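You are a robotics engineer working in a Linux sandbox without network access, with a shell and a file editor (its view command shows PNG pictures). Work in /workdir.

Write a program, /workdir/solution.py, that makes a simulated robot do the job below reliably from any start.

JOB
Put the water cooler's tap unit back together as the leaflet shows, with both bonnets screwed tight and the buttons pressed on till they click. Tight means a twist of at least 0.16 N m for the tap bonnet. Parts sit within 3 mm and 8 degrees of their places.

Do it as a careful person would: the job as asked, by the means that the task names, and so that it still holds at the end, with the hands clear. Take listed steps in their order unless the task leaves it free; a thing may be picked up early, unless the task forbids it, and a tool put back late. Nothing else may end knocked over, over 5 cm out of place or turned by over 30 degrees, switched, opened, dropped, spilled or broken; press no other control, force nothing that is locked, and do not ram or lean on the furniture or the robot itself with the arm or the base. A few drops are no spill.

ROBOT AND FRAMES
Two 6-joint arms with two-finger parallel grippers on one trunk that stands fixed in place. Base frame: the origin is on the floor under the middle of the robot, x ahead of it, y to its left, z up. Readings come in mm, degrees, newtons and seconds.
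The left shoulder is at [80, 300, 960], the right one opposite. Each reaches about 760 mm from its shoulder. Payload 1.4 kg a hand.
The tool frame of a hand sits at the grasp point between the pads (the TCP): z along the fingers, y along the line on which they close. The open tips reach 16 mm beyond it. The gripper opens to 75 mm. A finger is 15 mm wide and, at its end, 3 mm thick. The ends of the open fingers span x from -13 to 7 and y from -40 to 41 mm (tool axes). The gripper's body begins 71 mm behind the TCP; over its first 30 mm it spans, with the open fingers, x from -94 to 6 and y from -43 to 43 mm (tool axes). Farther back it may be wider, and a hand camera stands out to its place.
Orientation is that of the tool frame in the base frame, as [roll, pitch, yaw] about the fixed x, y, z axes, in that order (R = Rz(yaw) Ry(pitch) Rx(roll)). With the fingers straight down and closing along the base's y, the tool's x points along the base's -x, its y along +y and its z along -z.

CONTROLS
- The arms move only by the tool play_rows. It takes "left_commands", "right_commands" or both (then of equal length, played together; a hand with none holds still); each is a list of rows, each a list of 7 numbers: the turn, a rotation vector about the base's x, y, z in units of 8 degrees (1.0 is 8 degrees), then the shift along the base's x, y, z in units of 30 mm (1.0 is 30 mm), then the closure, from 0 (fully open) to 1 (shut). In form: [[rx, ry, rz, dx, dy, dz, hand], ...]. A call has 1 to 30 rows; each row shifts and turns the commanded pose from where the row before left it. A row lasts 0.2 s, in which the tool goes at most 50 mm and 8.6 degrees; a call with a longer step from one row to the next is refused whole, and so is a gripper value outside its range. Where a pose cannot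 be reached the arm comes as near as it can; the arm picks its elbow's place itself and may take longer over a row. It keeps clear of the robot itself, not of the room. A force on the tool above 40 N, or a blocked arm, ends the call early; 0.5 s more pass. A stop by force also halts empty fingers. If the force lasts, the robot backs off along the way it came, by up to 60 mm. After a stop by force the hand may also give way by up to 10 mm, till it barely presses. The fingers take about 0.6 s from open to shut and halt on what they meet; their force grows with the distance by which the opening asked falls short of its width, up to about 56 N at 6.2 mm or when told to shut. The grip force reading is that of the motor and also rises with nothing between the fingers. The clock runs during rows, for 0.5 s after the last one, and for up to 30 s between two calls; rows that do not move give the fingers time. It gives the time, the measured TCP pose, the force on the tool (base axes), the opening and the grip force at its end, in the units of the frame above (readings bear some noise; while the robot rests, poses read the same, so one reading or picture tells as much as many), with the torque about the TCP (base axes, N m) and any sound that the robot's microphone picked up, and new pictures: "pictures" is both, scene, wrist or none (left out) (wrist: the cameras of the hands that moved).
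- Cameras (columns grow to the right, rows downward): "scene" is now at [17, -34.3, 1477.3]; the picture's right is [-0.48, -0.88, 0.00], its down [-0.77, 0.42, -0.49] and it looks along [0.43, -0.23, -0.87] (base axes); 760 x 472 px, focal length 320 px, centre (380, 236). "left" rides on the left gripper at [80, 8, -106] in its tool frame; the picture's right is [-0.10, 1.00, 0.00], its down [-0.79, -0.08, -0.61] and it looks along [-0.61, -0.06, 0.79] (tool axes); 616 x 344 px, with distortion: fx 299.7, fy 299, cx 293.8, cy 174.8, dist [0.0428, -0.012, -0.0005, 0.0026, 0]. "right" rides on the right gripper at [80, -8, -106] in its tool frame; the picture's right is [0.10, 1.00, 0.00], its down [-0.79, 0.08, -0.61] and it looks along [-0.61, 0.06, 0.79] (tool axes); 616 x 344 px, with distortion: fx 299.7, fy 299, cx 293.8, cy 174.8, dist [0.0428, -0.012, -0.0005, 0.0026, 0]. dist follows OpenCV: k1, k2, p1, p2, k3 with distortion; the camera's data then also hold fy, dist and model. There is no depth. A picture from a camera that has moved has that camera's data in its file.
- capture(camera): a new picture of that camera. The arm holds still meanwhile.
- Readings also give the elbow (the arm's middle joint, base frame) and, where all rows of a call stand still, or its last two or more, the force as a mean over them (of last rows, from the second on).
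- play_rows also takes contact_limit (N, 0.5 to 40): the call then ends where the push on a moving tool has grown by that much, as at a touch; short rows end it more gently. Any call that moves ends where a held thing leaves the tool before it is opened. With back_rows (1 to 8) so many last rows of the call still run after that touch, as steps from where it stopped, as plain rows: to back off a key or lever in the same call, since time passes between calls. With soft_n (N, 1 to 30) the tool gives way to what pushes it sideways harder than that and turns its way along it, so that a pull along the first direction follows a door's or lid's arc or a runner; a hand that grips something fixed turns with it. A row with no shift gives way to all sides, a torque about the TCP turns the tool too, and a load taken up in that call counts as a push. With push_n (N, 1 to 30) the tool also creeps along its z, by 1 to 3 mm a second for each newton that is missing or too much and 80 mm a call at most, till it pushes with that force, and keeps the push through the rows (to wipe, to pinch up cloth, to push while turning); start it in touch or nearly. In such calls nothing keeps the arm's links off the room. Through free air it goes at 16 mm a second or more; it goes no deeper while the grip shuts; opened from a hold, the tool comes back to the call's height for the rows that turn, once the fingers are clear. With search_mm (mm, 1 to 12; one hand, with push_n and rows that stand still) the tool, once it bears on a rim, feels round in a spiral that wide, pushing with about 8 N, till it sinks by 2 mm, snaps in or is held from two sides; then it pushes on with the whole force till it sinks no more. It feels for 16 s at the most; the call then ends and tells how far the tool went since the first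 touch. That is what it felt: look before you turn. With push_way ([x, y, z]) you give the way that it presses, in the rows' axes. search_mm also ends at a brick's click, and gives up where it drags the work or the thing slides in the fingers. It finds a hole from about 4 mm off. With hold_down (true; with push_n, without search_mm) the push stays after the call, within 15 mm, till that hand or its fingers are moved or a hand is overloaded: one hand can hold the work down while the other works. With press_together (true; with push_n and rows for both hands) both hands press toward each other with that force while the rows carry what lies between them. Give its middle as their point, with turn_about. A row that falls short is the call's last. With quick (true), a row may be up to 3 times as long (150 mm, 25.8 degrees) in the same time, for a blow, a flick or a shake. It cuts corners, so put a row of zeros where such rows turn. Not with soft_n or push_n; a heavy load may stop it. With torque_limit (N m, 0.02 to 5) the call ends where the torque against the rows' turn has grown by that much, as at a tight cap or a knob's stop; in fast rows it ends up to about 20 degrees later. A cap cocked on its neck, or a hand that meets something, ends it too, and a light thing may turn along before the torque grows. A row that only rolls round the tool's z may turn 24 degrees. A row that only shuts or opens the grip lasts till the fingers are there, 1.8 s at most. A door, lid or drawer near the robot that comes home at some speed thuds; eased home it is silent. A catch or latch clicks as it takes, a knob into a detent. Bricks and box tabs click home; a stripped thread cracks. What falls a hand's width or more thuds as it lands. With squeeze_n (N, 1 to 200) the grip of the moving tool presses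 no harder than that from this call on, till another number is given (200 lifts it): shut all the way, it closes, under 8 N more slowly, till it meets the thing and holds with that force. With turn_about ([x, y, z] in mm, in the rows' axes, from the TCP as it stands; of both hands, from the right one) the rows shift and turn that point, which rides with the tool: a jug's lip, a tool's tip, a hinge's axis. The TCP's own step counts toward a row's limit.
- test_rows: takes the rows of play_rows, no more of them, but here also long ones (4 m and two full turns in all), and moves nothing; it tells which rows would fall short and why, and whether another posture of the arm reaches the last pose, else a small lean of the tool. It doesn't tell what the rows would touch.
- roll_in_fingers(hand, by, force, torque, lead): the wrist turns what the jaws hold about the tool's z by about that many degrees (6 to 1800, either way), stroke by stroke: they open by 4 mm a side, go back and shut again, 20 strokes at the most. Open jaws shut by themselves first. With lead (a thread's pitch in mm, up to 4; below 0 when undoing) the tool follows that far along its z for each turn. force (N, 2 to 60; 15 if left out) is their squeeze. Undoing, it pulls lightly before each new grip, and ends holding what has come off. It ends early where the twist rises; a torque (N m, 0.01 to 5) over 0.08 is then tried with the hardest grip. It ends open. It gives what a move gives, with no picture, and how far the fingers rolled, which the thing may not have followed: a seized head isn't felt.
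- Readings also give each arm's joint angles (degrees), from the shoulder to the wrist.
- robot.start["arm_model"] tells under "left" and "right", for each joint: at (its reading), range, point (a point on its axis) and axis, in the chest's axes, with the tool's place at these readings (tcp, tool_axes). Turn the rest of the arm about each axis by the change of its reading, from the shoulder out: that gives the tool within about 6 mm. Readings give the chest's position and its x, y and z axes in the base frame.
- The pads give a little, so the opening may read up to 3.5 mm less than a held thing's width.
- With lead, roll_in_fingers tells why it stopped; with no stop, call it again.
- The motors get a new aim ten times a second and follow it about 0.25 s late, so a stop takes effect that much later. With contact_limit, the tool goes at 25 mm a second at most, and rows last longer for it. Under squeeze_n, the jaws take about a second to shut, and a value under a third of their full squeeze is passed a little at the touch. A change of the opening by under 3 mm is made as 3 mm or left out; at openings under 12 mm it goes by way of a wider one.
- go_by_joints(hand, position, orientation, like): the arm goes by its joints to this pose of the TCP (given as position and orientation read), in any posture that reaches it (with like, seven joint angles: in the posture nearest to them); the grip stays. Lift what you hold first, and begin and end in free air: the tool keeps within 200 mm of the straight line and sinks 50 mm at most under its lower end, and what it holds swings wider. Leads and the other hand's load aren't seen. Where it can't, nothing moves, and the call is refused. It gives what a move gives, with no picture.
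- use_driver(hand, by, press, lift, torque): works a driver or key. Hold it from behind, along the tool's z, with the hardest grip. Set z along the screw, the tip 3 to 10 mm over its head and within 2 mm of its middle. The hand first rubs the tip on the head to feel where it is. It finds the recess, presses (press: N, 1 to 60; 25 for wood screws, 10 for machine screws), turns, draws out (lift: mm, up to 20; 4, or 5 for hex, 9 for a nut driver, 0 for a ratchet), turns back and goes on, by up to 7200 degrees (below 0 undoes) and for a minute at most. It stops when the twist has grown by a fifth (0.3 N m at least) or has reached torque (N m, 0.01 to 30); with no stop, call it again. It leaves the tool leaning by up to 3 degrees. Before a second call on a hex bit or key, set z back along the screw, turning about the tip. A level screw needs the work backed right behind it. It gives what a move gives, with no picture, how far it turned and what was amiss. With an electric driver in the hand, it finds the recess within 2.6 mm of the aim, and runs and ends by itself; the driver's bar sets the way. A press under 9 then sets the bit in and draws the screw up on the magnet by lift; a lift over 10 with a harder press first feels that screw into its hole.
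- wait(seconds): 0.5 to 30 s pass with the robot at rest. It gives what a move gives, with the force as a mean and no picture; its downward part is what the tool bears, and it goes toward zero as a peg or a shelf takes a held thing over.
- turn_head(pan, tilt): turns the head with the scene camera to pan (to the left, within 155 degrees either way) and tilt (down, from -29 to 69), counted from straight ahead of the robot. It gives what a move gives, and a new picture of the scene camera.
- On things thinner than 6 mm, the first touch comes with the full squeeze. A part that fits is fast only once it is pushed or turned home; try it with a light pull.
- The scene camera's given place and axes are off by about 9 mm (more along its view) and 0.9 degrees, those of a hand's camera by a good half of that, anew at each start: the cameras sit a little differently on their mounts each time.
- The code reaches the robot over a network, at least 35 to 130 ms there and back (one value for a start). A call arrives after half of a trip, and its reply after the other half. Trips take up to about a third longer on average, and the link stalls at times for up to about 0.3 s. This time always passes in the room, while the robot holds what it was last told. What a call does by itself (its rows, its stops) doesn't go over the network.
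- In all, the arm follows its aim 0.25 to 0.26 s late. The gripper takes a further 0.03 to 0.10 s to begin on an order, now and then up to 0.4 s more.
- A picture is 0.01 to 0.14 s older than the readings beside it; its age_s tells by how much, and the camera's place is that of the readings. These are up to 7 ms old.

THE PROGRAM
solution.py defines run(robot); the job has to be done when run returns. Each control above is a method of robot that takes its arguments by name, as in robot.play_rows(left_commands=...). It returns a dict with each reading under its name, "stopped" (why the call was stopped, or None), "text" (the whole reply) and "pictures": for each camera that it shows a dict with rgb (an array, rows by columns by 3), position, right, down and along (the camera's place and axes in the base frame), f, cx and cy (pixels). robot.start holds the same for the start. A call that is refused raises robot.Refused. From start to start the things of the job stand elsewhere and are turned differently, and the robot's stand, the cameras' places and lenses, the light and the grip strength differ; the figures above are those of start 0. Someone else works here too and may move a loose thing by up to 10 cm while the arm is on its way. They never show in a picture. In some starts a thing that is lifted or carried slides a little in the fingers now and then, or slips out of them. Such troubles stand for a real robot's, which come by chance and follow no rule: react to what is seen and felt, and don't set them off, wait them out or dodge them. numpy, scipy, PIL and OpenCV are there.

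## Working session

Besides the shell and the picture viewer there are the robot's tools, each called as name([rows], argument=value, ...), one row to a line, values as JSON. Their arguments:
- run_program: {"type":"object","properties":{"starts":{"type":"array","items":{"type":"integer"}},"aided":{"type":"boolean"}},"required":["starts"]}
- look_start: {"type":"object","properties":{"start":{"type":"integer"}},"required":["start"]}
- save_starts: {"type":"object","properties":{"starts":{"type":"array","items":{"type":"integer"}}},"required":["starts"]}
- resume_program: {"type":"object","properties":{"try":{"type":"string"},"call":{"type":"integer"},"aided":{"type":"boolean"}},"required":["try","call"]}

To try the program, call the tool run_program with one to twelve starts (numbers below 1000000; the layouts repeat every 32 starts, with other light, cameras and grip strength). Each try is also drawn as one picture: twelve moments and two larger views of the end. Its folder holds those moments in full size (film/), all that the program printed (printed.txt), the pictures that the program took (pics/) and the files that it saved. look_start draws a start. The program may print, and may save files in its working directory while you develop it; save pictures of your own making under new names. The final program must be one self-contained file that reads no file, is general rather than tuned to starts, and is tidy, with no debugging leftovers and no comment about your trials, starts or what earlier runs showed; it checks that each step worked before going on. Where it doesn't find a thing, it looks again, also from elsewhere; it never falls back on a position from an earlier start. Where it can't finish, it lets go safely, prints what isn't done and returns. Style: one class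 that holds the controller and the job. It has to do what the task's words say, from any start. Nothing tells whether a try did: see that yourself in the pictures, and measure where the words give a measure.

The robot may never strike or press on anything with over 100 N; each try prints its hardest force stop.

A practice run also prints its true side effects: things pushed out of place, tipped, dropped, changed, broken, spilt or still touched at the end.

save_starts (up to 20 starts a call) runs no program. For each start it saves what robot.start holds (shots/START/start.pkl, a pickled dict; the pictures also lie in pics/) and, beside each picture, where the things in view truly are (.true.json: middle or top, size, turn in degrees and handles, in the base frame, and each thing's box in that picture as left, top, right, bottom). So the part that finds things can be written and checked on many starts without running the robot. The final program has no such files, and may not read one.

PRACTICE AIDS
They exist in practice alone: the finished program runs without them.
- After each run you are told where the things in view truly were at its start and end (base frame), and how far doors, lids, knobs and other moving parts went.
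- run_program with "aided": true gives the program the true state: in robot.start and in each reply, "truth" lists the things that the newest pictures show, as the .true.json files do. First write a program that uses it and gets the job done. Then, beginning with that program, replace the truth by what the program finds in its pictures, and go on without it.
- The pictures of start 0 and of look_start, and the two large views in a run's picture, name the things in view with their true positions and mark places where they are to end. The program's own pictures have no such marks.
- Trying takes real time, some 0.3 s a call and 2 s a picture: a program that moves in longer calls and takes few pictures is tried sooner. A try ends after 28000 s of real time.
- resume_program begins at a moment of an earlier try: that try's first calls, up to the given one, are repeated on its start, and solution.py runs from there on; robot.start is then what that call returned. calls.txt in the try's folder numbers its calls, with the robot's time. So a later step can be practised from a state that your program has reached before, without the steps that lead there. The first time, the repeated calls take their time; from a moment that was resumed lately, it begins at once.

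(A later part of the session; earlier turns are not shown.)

```bash
cd /workdir && sed -n 520,560p src/f_job.py; cat src/d_move.py
```

```text
                self.recover()
                if not self.surveyed:
                    self.survey()
                if self.advance(name, side):
                    return True
            except (RuntimeError, self.robot.Refused) as trouble:
                print(f'{name}: {trouble}; trying again')
        return False

    def __init__(self, robot):
        self.robot, self.placed, self.surveyed, self.leeway, self.setbacks = robot, {}, False, 0, []
        self.set_up_beliefs(robot.start)
        self.set_up_motion(robot.start)

    def run(self):
        self.assemble(STEPS)

    def assemble(self, steps):
        for number, (name, side) in enumerate(steps):
            if not self.install(name, side):
                print('Not done:', ', '.join(name for name, _ in steps[number:]))
                break
        else:
            print('The tap unit is assembled.')
        try:
            self.recover()
            for hand in self.hands:
                self.park(hand)
        except (RuntimeError, self.robot.Refused) as trouble:
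            print(f'At the end: {trouble}')

    # ------------------------------------------------------------ room to move

    def obstacles(self, hand, without=()):
        """All that this hand's arm must not touch."""
        boxes = [bounds(self.where(self.mat), TABLE_TOP), bounds(np.eye(4), HEAD_POST)]
        for thing in self.things:
            if thing.known and thing.parent is not hand and not any(thing is other for other in without):
                frame = self.where(thing)
                boxes += [bounds(frame, piece.corners) for piece in thing.model.walls]
        other = self.other(hand)
        for centre, radius in zip(arm_balls(self.links(other)), ARM_BALLS[:, 4]):
            boxes.append(bounds(shift(*centre), lathe((radius, -radius), (radius, radius), sides=4)))
        return np.array(boxes)

    def other(self, hand):
        return self.hands[hand is self.hands[0]]

    def hand_points(self, opening, load=None, grasp=None):
        """Surface of the hand and its load in the tool's frame, each point with the room it needs."""
        tip, rest, palm = self.skins['hand']
        finger = np.vstack([tip, rest]) + [0, opening / 2, 0, 0]
        points = [finger, finger * [1, -1, 1, 1], palm]
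        if load is not None:
            surface = carry(self.local(load) if grasp is None else grasp, self.skins[load.kind])
            points.append(np.pad(surface, ((0, 0), (0, 1))))
        return np.vstack(points)

    def clearance(self, hand, joints, points, obstacles, enough=40.0):
        """Least room round the arm and the hand's points. The wrist must also stay ahead of the shoulder."""
        frames = self.links(hand, joints)
        ahead = (frames[4] - frames[0])[:3, 3] @ frames[0, :3, 0]
        arm = min((distances(obstacles, arm_balls(frames)[3:]) - ARM_BALLS[3:, 4]).min(), ahead - 50)
        middle = (points[:, :3].min(0) + points[:, :3].max(0)) / 2
        size = np.linalg.norm(points[:, :3] - middle, axis=1).max()
        near = distances(obstacles, carry(frames[-1], [middle]))[:, 0] < size + enough
        if arm < 0 or not near.any():
            return min(arm, enough)
        return min(arm, enough, (distances(obstacles[near], carry(frames[-1], points[:, :3])) - points[:, 3]).min())

    def reach(self, hand, frame):
        """True joint angles for a tool pose, or None."""
        joints = backward(self.base(hand), frame)
        return joints if self.spare(hand, joints, frame) > 0 else None

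    def spare(self, hand, joints, frame):
        """Degrees left to a joint's limit, or to where a straight elbow makes the readings useless."""
        left = slack(joints - self.joint_error(hand))
        if left > 0:
            unshifted = backward(hand.shoulder, frame)
            straighter, other = sorted((unshifted[2], joints[2]))
            left = min(left, slack(unshifted) + 2 * DEG, 15 * DEG + 1.3 * straighter - other)
        return left / DEG

    def way_is_free(self, hand, start, goal, points, obstacles, margins):
        """Walks a straight line of joint angles in strides that the clearance allows."""
        sweep = max(np.abs(goal - start) @ [750, 750, 500, 320, 250, 130], 1)
        share = 0
        while share < 1:
            need = min(margins[0] + 0.08 * share * sweep, margins[1] + 0.08 * (1 - share) * sweep, 22)
            room = self.clearance(hand, start + share * (goal - start), points, obstacles, 70)
            if room < need:
                return False
            share += max(1.5 * (room - need), 12) / sweep
        return True

    def find_way(self, hand, goal):
        """Corners of a free way from the present joint angles to the goal, or None."""
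        start, obstacles = self.true_joints(hand), self.obstacles(hand)
        points, random = self.hand_points(hand.opening, hand.held), np.random.default_rng(1)
        ends = [self.clearance(hand, joints, points, obstacles) - 3 for joints in (start, goal)]
        if self.way_is_free(hand, start, goal, points, obstacles, ends):
            return [goal]
        trees = [[([start], ends[0])], [([goal], ends[1])]]
        for attempt in range(800):
            mine, theirs = trees[attempt % 2], trees[1 - attempt % 2]
            path, margin = mine[random.integers(len(mine)) if attempt > 20 else 0]
            if attempt // 2 % 2:
                via = path[-1] + random.uniform(0, 0.7) * (theirs[0][0][0] - path[-1])
                via += random.normal([0, -14, -8, 0, 0, 0], [12, 14, 14, 20, 12, 15]) * DEG * random.uniform(0.3, 1.6)
            else:
                step = random.normal([-50, 0, 55], [45, 35, 55]) * random.uniform(0.5, 1.6)
                via = backward(self.base(hand), shift(*step) @ self.links(hand, path[-1])[-1])
            if (slack(via - self.joint_error(hand)) < DEG or self.clearance(hand, via, points, obstacles) < 25
                    or not self.way_is_free(hand, path[-1], via, points, obstacles, (margin, 22))):
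                continue
            mine.append((path + [via], 22))
            for rest, last in sorted(theirs, key=lambda node: len(node[0]) + np.linalg.norm(node[0][-1] - via))[:4]:
                if self.way_is_free(hand, via, rest[-1], points, obstacles, (22, last)):
                    way = path + [via] + rest[::-1]
                    return (way[::-1] if attempt % 2 else way)[1:]
        return None

    # ------------------------------------------------------------ moving

    def set_up_motion(self, start):
        def padded(points, room):
            return np.pad(points, ((0, 0), (0, 1)), constant_values=room)

        tip, *rest = FINGERS[0].pieces
        self.skins = {kind: skin(model.walls, 10 if model.radius > 50 else 6) for kind, model in SHAPES.items()}
        self.skins['hand'] = padded(skin([tip], 4), 0), padded(skin(rest, 10), 1), padded(skin(PALM.pieces + STALK.pieces, 12), 2)
        for hand in self.hands:
            hand.command, hand.closure = self.tool_reading(hand, start), 0.0
            hand.sag, hand.friction = np.zeros(6), FRICTION.copy()
        self.reply, self.sounds = start, ''

    def take_reply(self, reply):
        self.reply = reply
        self.sounds += str(reply.get('heard', ''))
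        for hand in self.hands:
            self.note_posture(hand, self.tool_reading(hand, reply), reply[hand.name + '_opening'])
        return reply

    def play(self, hand, aims, **options):
        """Sends joint aims as rows. Returns whether all of them ran."""
        steps, last = [], backward(hand.shoulder, hand.command)
        for aim in aims:
            count = int(np.nan_to_num(np.abs(aim - last) @ [750, 750, 500, 250, 200, 320]) / 100) + 1
            steps += list(np.linspace(np.where(np.isnan(last), aim, last), aim, count + 1)[1:])
            last = aim
        rows = []
        for aim in steps:
            frame = forward(hand.shoulder, aim)[-1]
            row = np.r_[rotation_vector(frame @ inverse(hand.command)) / DEG / 8, (frame - hand.command)[:3, 3] / 30]
            parts = int(max(np.linalg.norm(row[:3]), np.linalg.norm(row[3:]) / 1.5)) + 1
            rows += [[*map(float, row / parts), hand.closure]] * parts
            hand.command = frame
        for first in range(0, len(rows), 30):
            reply = self.take_reply(self.robot.play_rows(**{hand.name + '_commands': rows[first:first + 30]}, **options))
            if reply['stopped'] or 'commanded pose is now' in reply['text'] or 'out of reach' in reply['text']:
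                hand.command = self.tool_reading(hand, reply)
                return False
        return True

    def follow(self, hand, path, learn=0.4, lead=0, **options):
        """Runs along true joint angles, leading each joint by its friction, its play and the force wanted."""
        path = np.array([self.true_joints(hand), *path])
        steps = np.diff(path, axis=0)
        way = np.tanh(steps / (0.03 * DEG)) * (np.ptp(path, axis=0) > 0.1 * DEG)
        aims = path[1:] - self.joint_error(hand) + hand.sag + way * hand.friction + lead
        aims = (aims + way * BACKLASH + np.abs(way) * hand.lash).clip(JOINT_LOW - 2 * DEG, JOINT_HIGH + 2 * DEG)
        done, last = self.play(hand, aims, **options), steps[-3:].sum(0)
        if done:
            hand.lash = np.where(np.abs(last) > 0.8 * DEG, -np.sign(last) * BACKLASH, hand.lash)
        if done and learn:
            lag = aims[-1] - hand.joints - hand.sag - way[-1] * hand.friction
            lag = lag.clip(-DEG, DEG) * (np.abs(way[-1]) > 0.9)
            hand.sag += learn * lag
            hand.friction = (hand.friction + 0.12 * lag * way[-1]).clip(0.4 * FRICTION, 2.2 * FRICTION)
        return done

    def travel(self, hand, frame):
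        """Goes to a tool pose by a free way. Returns whether it got there."""
        goal = self.reach(hand, frame)
        return goal is not None and self.go(hand, goal)

    def go(self, hand, joints):
        way = self.find_way(hand, joints)
        if way is None:
            return False
        path, last = [], self.true_joints(hand)
        for corner in way:
            count = int(np.abs(corner - last) @ [750, 750, 500, 250, 200, 320] / (45 if hand.held else 70)) + 2
            eased = (1 - np.cos(np.linspace(0, np.pi, count + 1)[1:, None])) / 2
            path, last = path + list(last + (0.6 * eased + 0.4 * np.linspace(0, 1, count + 1)[1:, None]) * (corner - last)), corner
        return self.follow(hand, path, learn=0.6)

    def line(self, hand, goal, start=None, about=(0, 0, 0), stride=6.0):
        """Joint angles along a straight line of a point on the tool."""
        start = self.where(hand) if start is None else start
        first, last = carry(start, about), carry(goal, about)
        spin = rotation_vector(goal @ inverse(start))
        count = int(max(np.linalg.norm(last - first), 90 * np.linalg.norm(spin)) / stride) + 1
        return [backward(self.base(hand), pose(turn(share * spin) @ start, first + share * (last - first))
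                         @ shift(*-np.array(about))) for share in np.linspace(0, 1, count + 1)[1:]]

    def glide(self, hand, goal, about=(0, 0, 0), stride=6.0, **options):
        path = self.line(hand, goal, about=about, stride=stride)
        return not np.isnan(path).any() and self.follow(hand, path, **options)

    def miss(self, hand, goal, about):
        here = self.where(hand)
        return np.r_[rotation_vector(goal @ inverse(here)), carry(goal, about) - carry(here, about)]

    def nudge(self, hand, goal, about, allowed, **options):
        """Small move with as few joints as will do, since each joint that slips adds its own error."""
        joints, scale = self.true_joints(hand), np.array(allowed) * [DEG, DEG, DEG, 1, 1, 1]
        frames = self.links(hand, joints)
        rates = joint_twists(frames, carry(frames[-1], about)) / scale[:, None]
        wanted, options_by_cost = self.miss(hand, goal, about) / scale, []
        for pattern in range(1, 64):
            used = pattern >> np.arange(6) & 1 > 0
            step = np.zeros(6)
            step[used] = np.linalg.lstsq(rates[:, used], wanted, rcond=1e-4)[0]
            scatter = used * np.where(np.abs(step) < 0.25 * DEG, 0.17, 0.12) * DEG
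            cost = ((rates @ step - wanted) ** 2).sum() + ((rates * scatter) ** 2).sum() + ((step / (4 * DEG)) ** 2).sum()
            options_by_cost.append((slack(hand.joints + step) < min(slack(hand.joints), -DEG), cost, pattern, step))
        step = min(options_by_cost)[-1]
        count = int(np.linalg.norm(wanted[3:] * scale[3:]) / 5) + 1
        return self.follow(hand, joints + np.linspace(0, 1, count + 1)[1:, None] * step, **options)

    def settle(self, hand, goal, about=(0, 0, 0), allowed=(1, 1, 1.5, 0.7, 0.7, 1), tries=8, **options):
        """Nudges till the tool's turn (degrees) and a point's place miss by no more than allowed."""
        scale = np.array(allowed) * [DEG, DEG, DEG, 1, 1, 1]
        for attempt in range(tries + 1):
            miss = np.abs(self.miss(hand, goal, about) / scale).max()
            if miss < 1 + 0.06 * attempt:
                return True
            if attempt == tries or not self.nudge(hand, goal, about, allowed, **options):
                return False

    def set_opening(self, hand, opening, **options):
        hand.closure = float(np.clip(1 - opening / 75, 0, 1))
        rows = [[0.0] * 6 + [hand.closure]] * 2
        return self.take_reply(self.robot.play_rows(**{hand.name + '_commands': rows}, **options))

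    def look(self, camera):
        return self.open_view(camera.name, self.robot.capture(camera=camera.name)['pictures'][camera.name])

    def press(self, hand, force, point, **options):
        """Pushes down at a point of the tool by bending the soft joints."""
        joints = self.true_joints(hand)
        ramp = np.linspace(0.2, 1, 6)[:, None] * self.bend(hand, joints, force, point)
        return self.follow(hand, [joints] * len(ramp), learn=0, lead=ramp, **options)

    def bend(self, hand, joints, force, point):
        frames = self.links(hand, joints)
        return -force * joint_twists(frames, carry(frames[-1], point))[5] / STIFFNESS

    def let_up(self, hand):
        self.follow(hand, [self.true_joints(hand)] * 2, learn=0)

    @staticmethod
    def insist(condition, trouble):
        if not condition:
            raise RuntimeError(trouble)

    def park(self, hand):
        joints = np.array([40 * hand.side, 3, 88, 72, 0, 0]) * DEG
        if np.abs(hand.joints - joints).max() > 5 * DEG:
            self.insist(self.go(hand, joints + self.joint_error(hand)), f'the {hand.name} hand did not get out of the way')
```

```bash
cd /workdir && cat src/e_plan.py; cat dev/x_dev.py dev/x_e3.py dev/x_run.py
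```

```text
    # ------------------------------------------------------------ choosing grasps

    def rate_pose(self, hand, frame, opening, obstacles):
        """How much room and reach a tool pose leaves; None where it has too little."""
        joints = backward(self.base(hand), frame)
        spare = self.spare(hand, joints, frame)
        if spare < 2:
            return None
        points = self.hand_points(opening)
        tips = points[:, 3] == 0
        tip = self.clearance(hand, joints, points[tips], obstacles, 4) + self.leeway / 3
        body = self.clearance(hand, joints, points[~tips], obstacles, 14) + self.leeway if tip > 0.5 else 0
        if body < 1:
            return None
        strain = 1.5 * joints[4] ** 2 + 0.5 * joints[5] ** 2 + np.interp(joints[2] / DEG, (24, 38, 55), (11, 2, 0))
        failed = sum(np.abs(frame - tried)[:3, :3].max() < 0.2 and np.linalg.norm(frame - tried) < 25 for tried in self.setbacks)
        return tip + 2 * np.sqrt(body) + 1.5 * np.sqrt(min(spare, 16)) - strain - 4 * failed

    def rate_poses(self, hand, frames, opening, obstacles):
        """The ratings of several poses, or None if one of them won't do."""
        ratings = []
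        for frame in frames:
            ratings.append(self.rate_pose(hand, frame, opening, obstacles))
            if ratings[-1] is None:
                return None
        return ratings

    @staticmethod
    def backed_off(tool, distance):
        """A tool pose drawn back between straight up and along the fingers."""
        return shift(*distance * unit(Z - tool[:3, 2])) @ tool

    def best_spin(self, hand, poses, hold, opening, rise, obstacles, twist=0):
        """Best of a part's poses for a grasp, with room to come, go and twist: its rating and that pose."""
        rated = [(self.rate_pose(hand, frame @ hold, opening, obstacles), frame) for frame in poses if (frame @ hold)[2, 2] < 0.2]
        for rating, frame in sorted((entry for entry in rated if entry[0] is not None), key=lambda entry: -entry[0]):
            tool = frame @ hold
            steps = shift(z=rise) @ tool, self.backed_off(tool, 20), self.backed_off(tool, 50), frame @ turn(-Z * twist) @ hold
            ratings = self.rate_poses(hand, steps, opening, obstacles)
            if ratings:
                return min(rating, ratings[0] + 1), frame
        return None

    def equal_poses(self, part, frame):
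        step = 180 if part.model.radius > 50 else 5 if self.leeway else 10
        return [frame @ turn(Z * spin * DEG) for spin in range(0, 360, step)]

    def ways_to_take(self, part, frame, bank=0):
        """Rating and spun pose by hand and grasp, for a part that lies at frame.

        With bank, the hand may come tipped sideways; the part rights itself between the closing pads.
        """
        ways = {}
        for hand in self.hands:
            obstacles = self.obstacles(hand, [part])
            for number, grasp in enumerate(GRASPS[part.kind]):
                poses = self.equal_poses(part, frame)
                for spun, angle in product(poses, (bank, -bank) if bank else ()):
                    pad, axis = carry(spun @ grasp.hold, PAD), unit(np.cross((spun @ grasp.hold)[:3, 1], Z))
                    poses.append(shift(*pad) @ turn(axis * angle * DEG) @ shift(*-pad) @ spun)
                best = self.best_spin(hand, poses, grasp.hold, grasp.width + 2 * self.gap(), 15, obstacles)
                if best:
                    ways[hand.name, number] = best
        return ways

    def gap(self):
        return GAP - self.leeway / 3

    def ways_to_seat(self, part, side):
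        """The same for its seat. What goes under the taps may be brought with its far side raised."""
        ways, home = {}, self.where(self.unit) @ seat(part.kind, side)
        edge, rise = part.model.corners[part.model.corners[:, 2] < 1, 0].max(), SEATS[part.kind][1] + 5
        for hand in self.hands:
            obstacles = self.obstacles(hand, [part])
            for tilt in TILTS.get(part.kind, (0,)):
                frame = home @ shift(-edge) @ turn(-Y * tilt * DEG) @ shift(edge)
                for number, grasp in enumerate(GRASPS[part.kind]):
                    best = self.best_spin(hand, self.equal_poses(part, frame), grasp.hold, grasp.width + 6, rise, obstacles,
                                          20 * DEG * (part.kind == 'bonnet'))
                    if best and best[0] - tilt / 4 > ways.get((hand.name, number), (-99,))[0]:
                        ways[hand.name, number] = best[0] - tilt / 4, best[1]
        return ways

    def best_move(self, part, sources, targets, side=None):
        """The carry that suits both ends best, or None. It ends at a seat, or with no side on the mat."""
        moves = []
        for name, number in sorted(sources.keys() & targets.keys()):
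            (first, source), (last, target) = sources[name, number], targets[name, number]
            grasp = GRASPS[part.kind][number]
            moves.append(SimpleNamespace(
                part=part, hand=self.hands[HANDS.index(name)], grasp=grasp, number=number, side=side, guide=None,
                spin=inverse(self.where(part)) @ source, aside=np.eye(4), pull=None,
                target=inverse(self.where(self.mat if side is None else self.unit)) @ target,
                rating=min(first, last) + 0.2 * (first + last) + grasp.merit))
        return max(moves, key=lambda move: move.rating, default=None)

    def free_rests(self, part):
        """Poses in which a part can be laid down on the mat, clear of everything else."""
        mat = self.where(self.mat)
        obstacles = np.array([bounds(self.where(thing), piece.corners) for thing in self.things
                              if thing.known and thing is not part for piece in thing.model.pieces])
        grid = np.array([[x, y, 8] for x in range(-180, 20, 20) for y in range(-340, 341, 20)], float)
        room = np.minimum(distances(obstacles, carry(mat, grid)).min(0), part.model.radius + 60)
        merit = room - 0.08 * np.linalg.norm(carry(mat, grid)[:, :2] - [400, 0], axis=1)
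        if part.home is not None:
            yield mat @ part.home
        for _ in range(4):
            spot = grid[merit.argmax()]
            merit[np.linalg.norm(grid - spot, axis=1) < 130] = -np.inf
            for rest in RESTS[part.kind]:
                turned = part.model.radius > 50 or abs(rest[2, 2]) < 0.9
                for yaw in range(0, 180 if part.model.radius > 50 else 360, 45) if turned else (0,):
                    frame = mat @ shift(*spot[:2]) @ turn(Z * yaw * DEG) @ rest
                    points = carry(frame, self.skins[part.kind])
                    if points[:, 2].min() < TABLE + 3 and distances(obstacles, points).min() > 12:
                        yield frame

    def plan_detour(self, part, sources, targets):
        """First carry of a way to the seat over one or two stops on the mat, or None."""
        stops, options = [], []
        for frame in self.free_rests(part):
            ways = self.ways_to_take(part, frame)
            first, last = self.best_move(part, sources, ways), self.best_move(part, ways, targets)
            stops.append((first, ways, last))
            if first and last:
                options.append((min(first.rating, last.rating), first))
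                if options[-1][0] > 17 or len(options) > 5:
                    break
        if not options:
            for (first, ways, _), (_, others, last) in product(stops, stops):
                between = first and last and self.best_move(part, ways, others)
                if between:
                    options.append((min(first.rating, between.rating, last.rating), first))
        return max(options, key=lambda option: option[0], default=(0, None))[1]

    def ways_to_hook(self, part, pull):
        """Poses that put one fingertip just over a part's rear edge, from where it can sink and pull."""
        frame, way = self.where(part), unit(pull)
        surface, middle = carry(frame, self.skins[part.kind]), carry(frame, part.model.middle)
        edge = np.r_[(middle + 0.8 * way * ((surface - middle) @ way).min())[:2], surface[:, 2].max()]
        sink = shift(z=-0.15 * np.ptp(surface[:, 2]))
        for hand in self.hands:
            obstacles = self.obstacles(hand, [part])
            for lean, swing, roll, side in product(DRAG_LEANS, range(-45, 46, 5), (-10, 0, 10), (1, -1)):
                axes = tool_axes(azimuth(edge - hand.shoulder) + swing * DEG, lean * DEG, roll * DEG)
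                corners = carry(axes, FINGERS[side < 0].pieces[0].corners + side * DRAG_OPENING / 2 * Y)
                tool = pose(axes, edge - corners[corners[:, 2] < corners[:, 2].min() + 0.5].mean(0))
                steps = [shift(*share * pull) @ sink @ tool for share in (0, 0.3, 0.6, 1)] + [self.backed_off(tool, 50)]
                rating = abs(way @ axes[:3, 1]) < 0.6 and self.rate_poses(hand, steps, DRAG_OPENING, obstacles)
                if rating:
                    yield SimpleNamespace(part=part, hand=hand, pull=pull, sink=sink, rating=min(rating),
                                          hold=inverse(frame) @ shift(z=2) @ tool, tip=carry(inverse(tool), edge))

    def plan_drag(self, part):
        """A way to draw a hemmed-in part into the open, or None."""
        frame, things, options = self.where(part), self.obstacles(self.hands[0], [part])[1:], []
        surface = carry(frame, self.skins[part.kind])
        for length, way in product((40, 75), ring(1, 0, 12)):
            room = [distances(things, surface + step * way).min() for step in range(0, length + 1, 5)]
            if min(room) > min(room[0] - 1.5, 4) and room[-1] > 12:
                ratings = [rating for rating, _ in self.ways_to_take(part, shift(*length * way) @ frame).values()]
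                options.append((np.mean(sorted(ratings + [0] * 3)[-3:]) - length / 20, length * way))
        for merit, pull in sorted(options, key=lambda option: -option[0]):
            drag = merit > 8 and max(self.ways_to_hook(part, pull), key=lambda drag: drag.rating, default=None)
            if drag:
                return drag
        return None

    def plan(self, parts, side):
        """The next carry towards getting one of these parts onto its seat. Failing that a drag, or a tight carry."""
        bank, options = BANKS.get(parts[0].kind, 0), []
        for self.leeway, bank, penalty in ((0, 0, 0), (0, bank, 2), (3, bank, 7)):
            targets = self.ways_to_seat(parts[0], side)
            sources = [self.ways_to_take(part, self.where(part), bank) for part in parts]
            moves = [self.best_move(part, ways, targets, side) for part, ways in zip(parts, sources)]
            move = max(filter(None, moves), key=lambda move: move.rating, default=None)
            for part, ways in zip(parts, sources):
                move = move or (ways and self.plan_detour(part, ways, targets))
            if move:
                options.append((move.rating - penalty, self.leeway, move))
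                if move.rating > 9:
                    break
            for part, ways in zip(parts, sources):
                hemmed = not options or max((rating for rating, _ in ways.values()), default=0) < 9
                drag = penalty and hemmed and part.parent is self.mat and part.drags < 2 and self.plan_drag(part)
                if drag:
                    return drag
        self.insist(options, f'found no way to grasp the {parts[0].name} and seat it')
        _, self.leeway, move = max(options, key=lambda option: option[0])
        return move

    def plan_strokes(self, part):
        """Hand, grasp and range of spins with which an upright bonnet can be turned farthest."""
        frame, spins, options = shift(*self.where(part)[:3, 3]), np.arange(-120, 121, 5) * DEG, []
        for hand in self.hands:
            obstacles = self.obstacles(hand, [part])
            for grasp in (grasp for grasp in GRASPS[part.kind] if 50 <= grasp.lean <= 80):
                tools = [frame @ turn(Z * spin) @ grasp.hold for spin in spins]
                ratings = np.array([self.rate_pose(hand, tool, STROKE_OPENING, obstacles) or 0 for tool in tools])
                for low, count in product(range(len(spins)), range(4, 19, 2)):
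                    span = ratings[low:low + count + 1]
                    if len(span) > count and span.min() > 8:
                        options.append((count + span.min() + grasp.merit, hand, grasp, spins[low + count], spins[low]))
        self.insist(options, 'found no room to turn the bonnet')
        return max(options, key=lambda option: option[0])[1:]
import pickle,time,os,sys,traceback,glob
np.set_printoptions(precision=1,suppress=True,linewidth=220,legacy='1.25')
NAMES={'drip pan':'pan','drip float':'float','drip grille':'grille','tap seal':'seal','tap plunger':'plunger','tap spring':'spring','tap bonnet':'bonnet','blue tap button':'blue','grey tap button':'grey','cooler tap unit':'unit'}
KEEP=False; LOG=[None]; DEPTH=[0]; SIX=np.array([57.3,57.3,57.3,1,1,1])
def log(*a):
    if LOG[0] is None: LOG[0]=open('dev.txt','w')
    print(' '*DEPTH[0],*a,file=LOG[0],flush=True)
class Wrap:
    def __init__(s,robot,n=0): s.r=robot; s.start=robot.start; s.Refused=robot.Refused; s.n=n; s.truth=list(robot.start.get('truth',[])); s.log=[]; s.last=robot.start; s.seen={}
    def __getattr__(s,k):
        f=getattr(s.r,k)
        def g(**a):
            try: r=f(**a)
            except s.Refused as e: log('REFUSED',k,e); raise
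            s.n+=1
            if r.get('truth') and r.get('pictures'):
                s.truth=r['truth']
            if 'time_s' in r: s.last=r
            s.log.append((s.n,k,a,{q:v for q,v in r.items() if q not in('pictures','arm_model')}))
            odd=[l for l in r.get('text','').split('\n') if l and not l.startswith(('left','right','time_s','chest','head pan','taken','truth','stops so far'))]
            if odd and k not in('capture','turn_head'): log('!#%d'%s.n,' | '.join(odd)[:200])
            return r
        return g
def truth_frame(t):
    k=NAMES[t['name']]; c=np.array(t['centre'],float); yaw=t.get('yaw',0)*DEG
    if k=='unit': return shift(*c[:2],740)@turn(Z*(yaw+np.pi/2))@shift(-16.5)
    if k=='bonnet' and abs(t.get('tilt',0))>45: return shift(*c)@turn(Z*yaw)@turn(-Y*np.pi/2)@shift(z=-23)
    return shift(c[0],c[1],t['foot_top_z'][0])@turn(Z*(yaw+np.pi/2)*(k in('pan','grille')))
class Dev(TapUnitJob):
    shots=None; note=''
    def open_view(s,name,picture):
        v=super().open_view(name,picture); v.fits=[]; v.n=s.robot.n; v.note=s.note
        if s.shots is None: s.shots=[]
        s.flush(); s.shots.append(v)
        if KEEP: pickle.dump(dict(name=name,picture=picture,job=s.freeze(),truth=s.robot.truth,note=s.note),open('v%04d.pkl'%v.n,'wb'))
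        return v
    def flush(s,keep=1):
        if not keep: pickle.dump(s.robot.log,open('log.pkl','wb'))
        while s.shots and len(s.shots)>keep:
            v=s.shots.pop(0); g=235/max(60,np.percentile(v.rgb[::4,::4],99))
            im=cv2.resize(cv2.convertScaleAbs(v.rgb,alpha=float(g)),None,fx=2,fy=2,interpolation=cv2.INTER_CUBIC)
            for pixels,normals,offsets,left,strength,ok in {f[-1][:4]:f for f in sorted(v.fits,key=lambda f:float(f[-1].split(':')[1]))}.values():
                for u,l,st in zip((((pixels+normals*(offsets-left)[:,None]+.5)*2-.5)*8).astype(int).tolist(),left,strength):
                    cv2.circle(im,u,7,(0,255,0) if abs(l)<.8 and st>1.6 else (255,0,255) if st>1.6 else (255,160,0),-1,cv2.LINE_AA,3)
            if v.camera.name!='scene': im=np.ascontiguousarray(im[::-1,::-1])
            cv2.putText(im,'%d %s %s %s'%(v.n,v.camera.name,v.note,' '.join(f[-1] for f in v.fits))[:110],(6,24),0,.7,(255,255,0),2)
            cv2.imwrite('o%04d.jpg'%v.n,im[...,::-1],[1,85])
    def report_fit(s,views,group,traces,owners,pixels,normals,offsets,left,strength,support):
        for view in views:
            k=np.array([t[0] is view for t in traces])[owners]
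            if k.any(): view.fits.append((pixels[k],normals[k],offsets[k],left[k],strength[k],'%s:%.2f'%(group[0].name[:4],min(.99,np.mean((abs(left[k])<.8)&(strength[k]>1.6))))))
    def freeze(s):
        return pickle.dumps({k:v for k,v in vars(s).items() if k not in('robot','shots','reply')})
    def checkpoint(s,tag):
        open('ck_%s.pkl'%tag,'wb').write(pickle.dumps((s.robot.n,s.freeze()))); log('CHECKPOINT',tag,'call',s.robot.n,'t',s.robot.last.get('time_s'),'cpu %.0f'%time.process_time())
    def sd(s,thing,rel=None,at=(0,0,0)):
        J=s.twists(thing)-s.twists(rel); p=carry(s.where(thing),at); J=np.vstack([J[:3]/DEG,J[3:]-skew(p)@J[:3]]); return np.sqrt(np.diag(J@s.doubt@J.T).clip(0))
    def true_of(s,p):
        c=carry(s.where(p),p.model.middle); T=[t for t in s.robot.truth if NAMES.get(t['name'])==p.name.split()[0]]
        if not T: return ''
        t=min(T,key=lambda t:np.linalg.norm(t['centre']-c)); return 'd%s t%s'%(c-t['centre'],t.get('tilt'))
    def state_of(s,p):
        F=inverse(s.where(s.unit))@s.where(p); return '%s@%s %s ax%s y%.1f %s'%(p.name,p.parent.name,F[:3,3],F[:2,2]/DEG,azimuth(F[:3,0])/DEG,s.true_of(p))
    def study(s,part,hands,guide=None):
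        r=super().study(part,hands,guide); V=s.shots[-len(hands):]
        log('#%d'%V[-1].n,' '.join(v.camera.name[0].upper()+' '+' '.join(f[-1][:2]+f[-1][-2:] for f in v.fits if f[-1][:4]!='fing') for v in V),'' if r else 'UNSEEN',s.state_of(part)); return r
    def force(s,h): r=s.reply; return 'F%s T%s op %.1f'%(np.array(r[h.name+'_force']),np.array2string(np.array(r[h.name+'_torque']),precision=2),h.opening)
    def settle(s,hand,goal,about=(0,0,0),allowed=(1,1,1.5,.7,.7,1),tries=8,**o):
        n=s.robot.n; DEPTH[0]+=100; r=super().settle(hand,goal,about,allowed,tries,**o); DEPTH[0]-=100
        if s.robot.n>n: log('settle',s.robot.n-n,s.miss(hand,goal,about)*SIX,'' if r else 'FAIL')
        return r
    def nudge(s,hand,goal,about,allowed,**o):
        r=super().nudge(hand,goal,about,allowed,**o)
        if DEPTH[0]<100: log('nudge #%d'%s.robot.n,s.miss(hand,goal,about)*SIX,'h %.1f'%s.height(hand.move) if hand.held else '',s.force(hand))
        return r
    def press(s,hand,force,point,**o):
        r=super().press(hand,force,point,**o)
        if hand.held: log('press',force,'h %.1f'%s.height(hand.move),s.force(hand),s.sounds)
        return r
    def twist(s,hand,part,angle,step,force,limit):
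        n=len(s.robot.log); r=super().twist(hand,part,angle,step,force,limit); q=s.robot.log[-2][3]; U=s.local(s.unit)
        log('twist #%d %.0f of %.0f'%(s.robot.n,r[0]/DEG,angle/DEG),r[1],q[hand.name+'_force'],q[hand.name+'_torque'],'unit',U[:2,3],'%.1f'%(azimuth(U[:3,0])/DEG)); return r
    def travel(s,hand,frame):
        t=time.process_time(); r=super().travel(hand,frame)
        if not r or time.process_time()-t>3: log('travel',hand.name,r,frame[:3,3],'%.0fs'%(time.process_time()-t))
        return r
    def locate(s,views,part,rests):
        r=super().locate(views,part,rests); log('locate',len(views),part.name,[(round(m,1),carry(f,part.model.middle).round().tolist()) for m,f in r]); return r
    def plan(s,parts,side):
        t=time.process_time(); m=super().plan(parts,side)
        if m.pull is not None: log('PLAN drag',m.part.name,m.hand.name,m.pull,'rating %.1f'%m.rating,(s.where(m.part)@m.hold)[:3,2],m.tip,'%.0fs'%(time.process_time()-t)); return m
        T=m.target
        log('PLAN',m.part.name,m.side,m.hand.name,'grasp',m.number,'lean',m.grasp.lean,'rating %.1f'%m.rating,'to',T[:3,3],T[:3,2],'%.0fs'%(time.process_time()-t)); return m
    def plan_strokes(s,part):
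        r=super().plan_strokes(part); log('STROKES',r[0].name,r[1].lean,r[2]/DEG,r[3]/DEG); return r
    def insist(s,c,trouble):
        if not c: log('TROUBLE #%d'%s.robot.n,trouble)
        super().insist(c,trouble)
    def install(s,name,side):
        s.note=name; s.checkpoint('%s%d'%(name.split()[0],side)); r=super().install(name,side); log('INSTALLED' if r else 'FAILED',name,side); return r
def traced(name):
    base=getattr(TapUnitJob,name)
    def f(s,*a,**k):
        log('>',name,'#%d'%s.robot.n); DEPTH[0]+=1
        try: return base(s,*a,**k)
        finally: DEPTH[0]-=1
    setattr(Dev,name,f)
def _home(s,move):
    part=move.part; r=TapUnitJob.is_home(s,move); c=s.low_edge(move).T
    log('HOME' if r else 'NOTHOME',part.kind,'behind',c[0],'above',c[1],s.state_of(move.guide) if move.guide else ''); return r
Dev.is_home=_home
def _confirm(s,view,part,frame,rests):
    r=TapUnitJob.confirm(s,view,part,frame,rests); log('confirm',r,sorted([f[-1][-4:] for f in view.fits if f[-1][:4]==part.name[:4]])[::-1][:6],s.state_of(part)); return r
Dev.confirm=_confirm
for _n in ('drag','feel','tuck','take','mate','lay_down','leave_seated','start_thread','screw','hunt','calibrate'): traced(_n)
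def remodel(j):
    for t in j.things:
        if t.name=='body': t.model=STALK if t.model.corners[:,0].max()>50 else PALM
        elif t.name=='unit': t.model=UNIT
        elif hasattr(t,'kind'): t.model=SHAPES[t.kind]
def thaw(robot,run,tag):
    n,b=pickle.loads(open(glob.glob('/workdir/runs/%s/ck_%s.pkl'%(run,tag))[0],'rb').read()); j=Dev.__new__(Dev); j.robot=Wrap(robot,n); vars(j).update(pickle.loads(b))
    j.reply=robot.start; remodel(j)
    return j
def replay(run,n):
    d=pickle.load(open(glob.glob('/workdir/runs/%s/v%04d.pkl'%(run,n))[0],'rb')); j=Dev.__new__(Dev); vars(j).update(pickle.loads(d['job']))
    remodel(j); cam=j.hands[HANDS.index(d['name'])].camera if d['name']!='scene' else j.eye
    pic=d['picture']; v=SimpleNamespace(camera=cam,rgb=pic['rgb'],given=lens_of(pic),image=edge_image(pic['rgb']),maps={},fits=[])
    return j,v,d
def guarded(j,f):
    try: f()
    except Exception: traceback.print_exc(file=sys.stdout); log(traceback.format_exc())
    j.flush(0); print('calls',j.robot.n,'cpu %.0f'%time.process_time())
KEEP=True
def run(robot):
    j=thaw(robot,'029_start36','blue')
    def go():
        for name in ('blue button','grey button'):
            p=[p for p in j.parts if p.name==name][0]
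            for k in range(2):
                try:
                    j.recover()
                    if not p.known: j.hunt(p)
                    for h in j.hands: j.park(h)
                    j.leeway=3
                    m=j.plan_drag(p) if k==0 else None
                    if m: log('DRAG',m.pull,m.rating,(j.where(p)@m.hold)[:3,2]); j.drag(m)
                except RuntimeError as e: print(e)
    guarded(j,go)
KEEP=True
def run(robot):
    j=Dev(Wrap(robot)); guarded(j,j.run)
```

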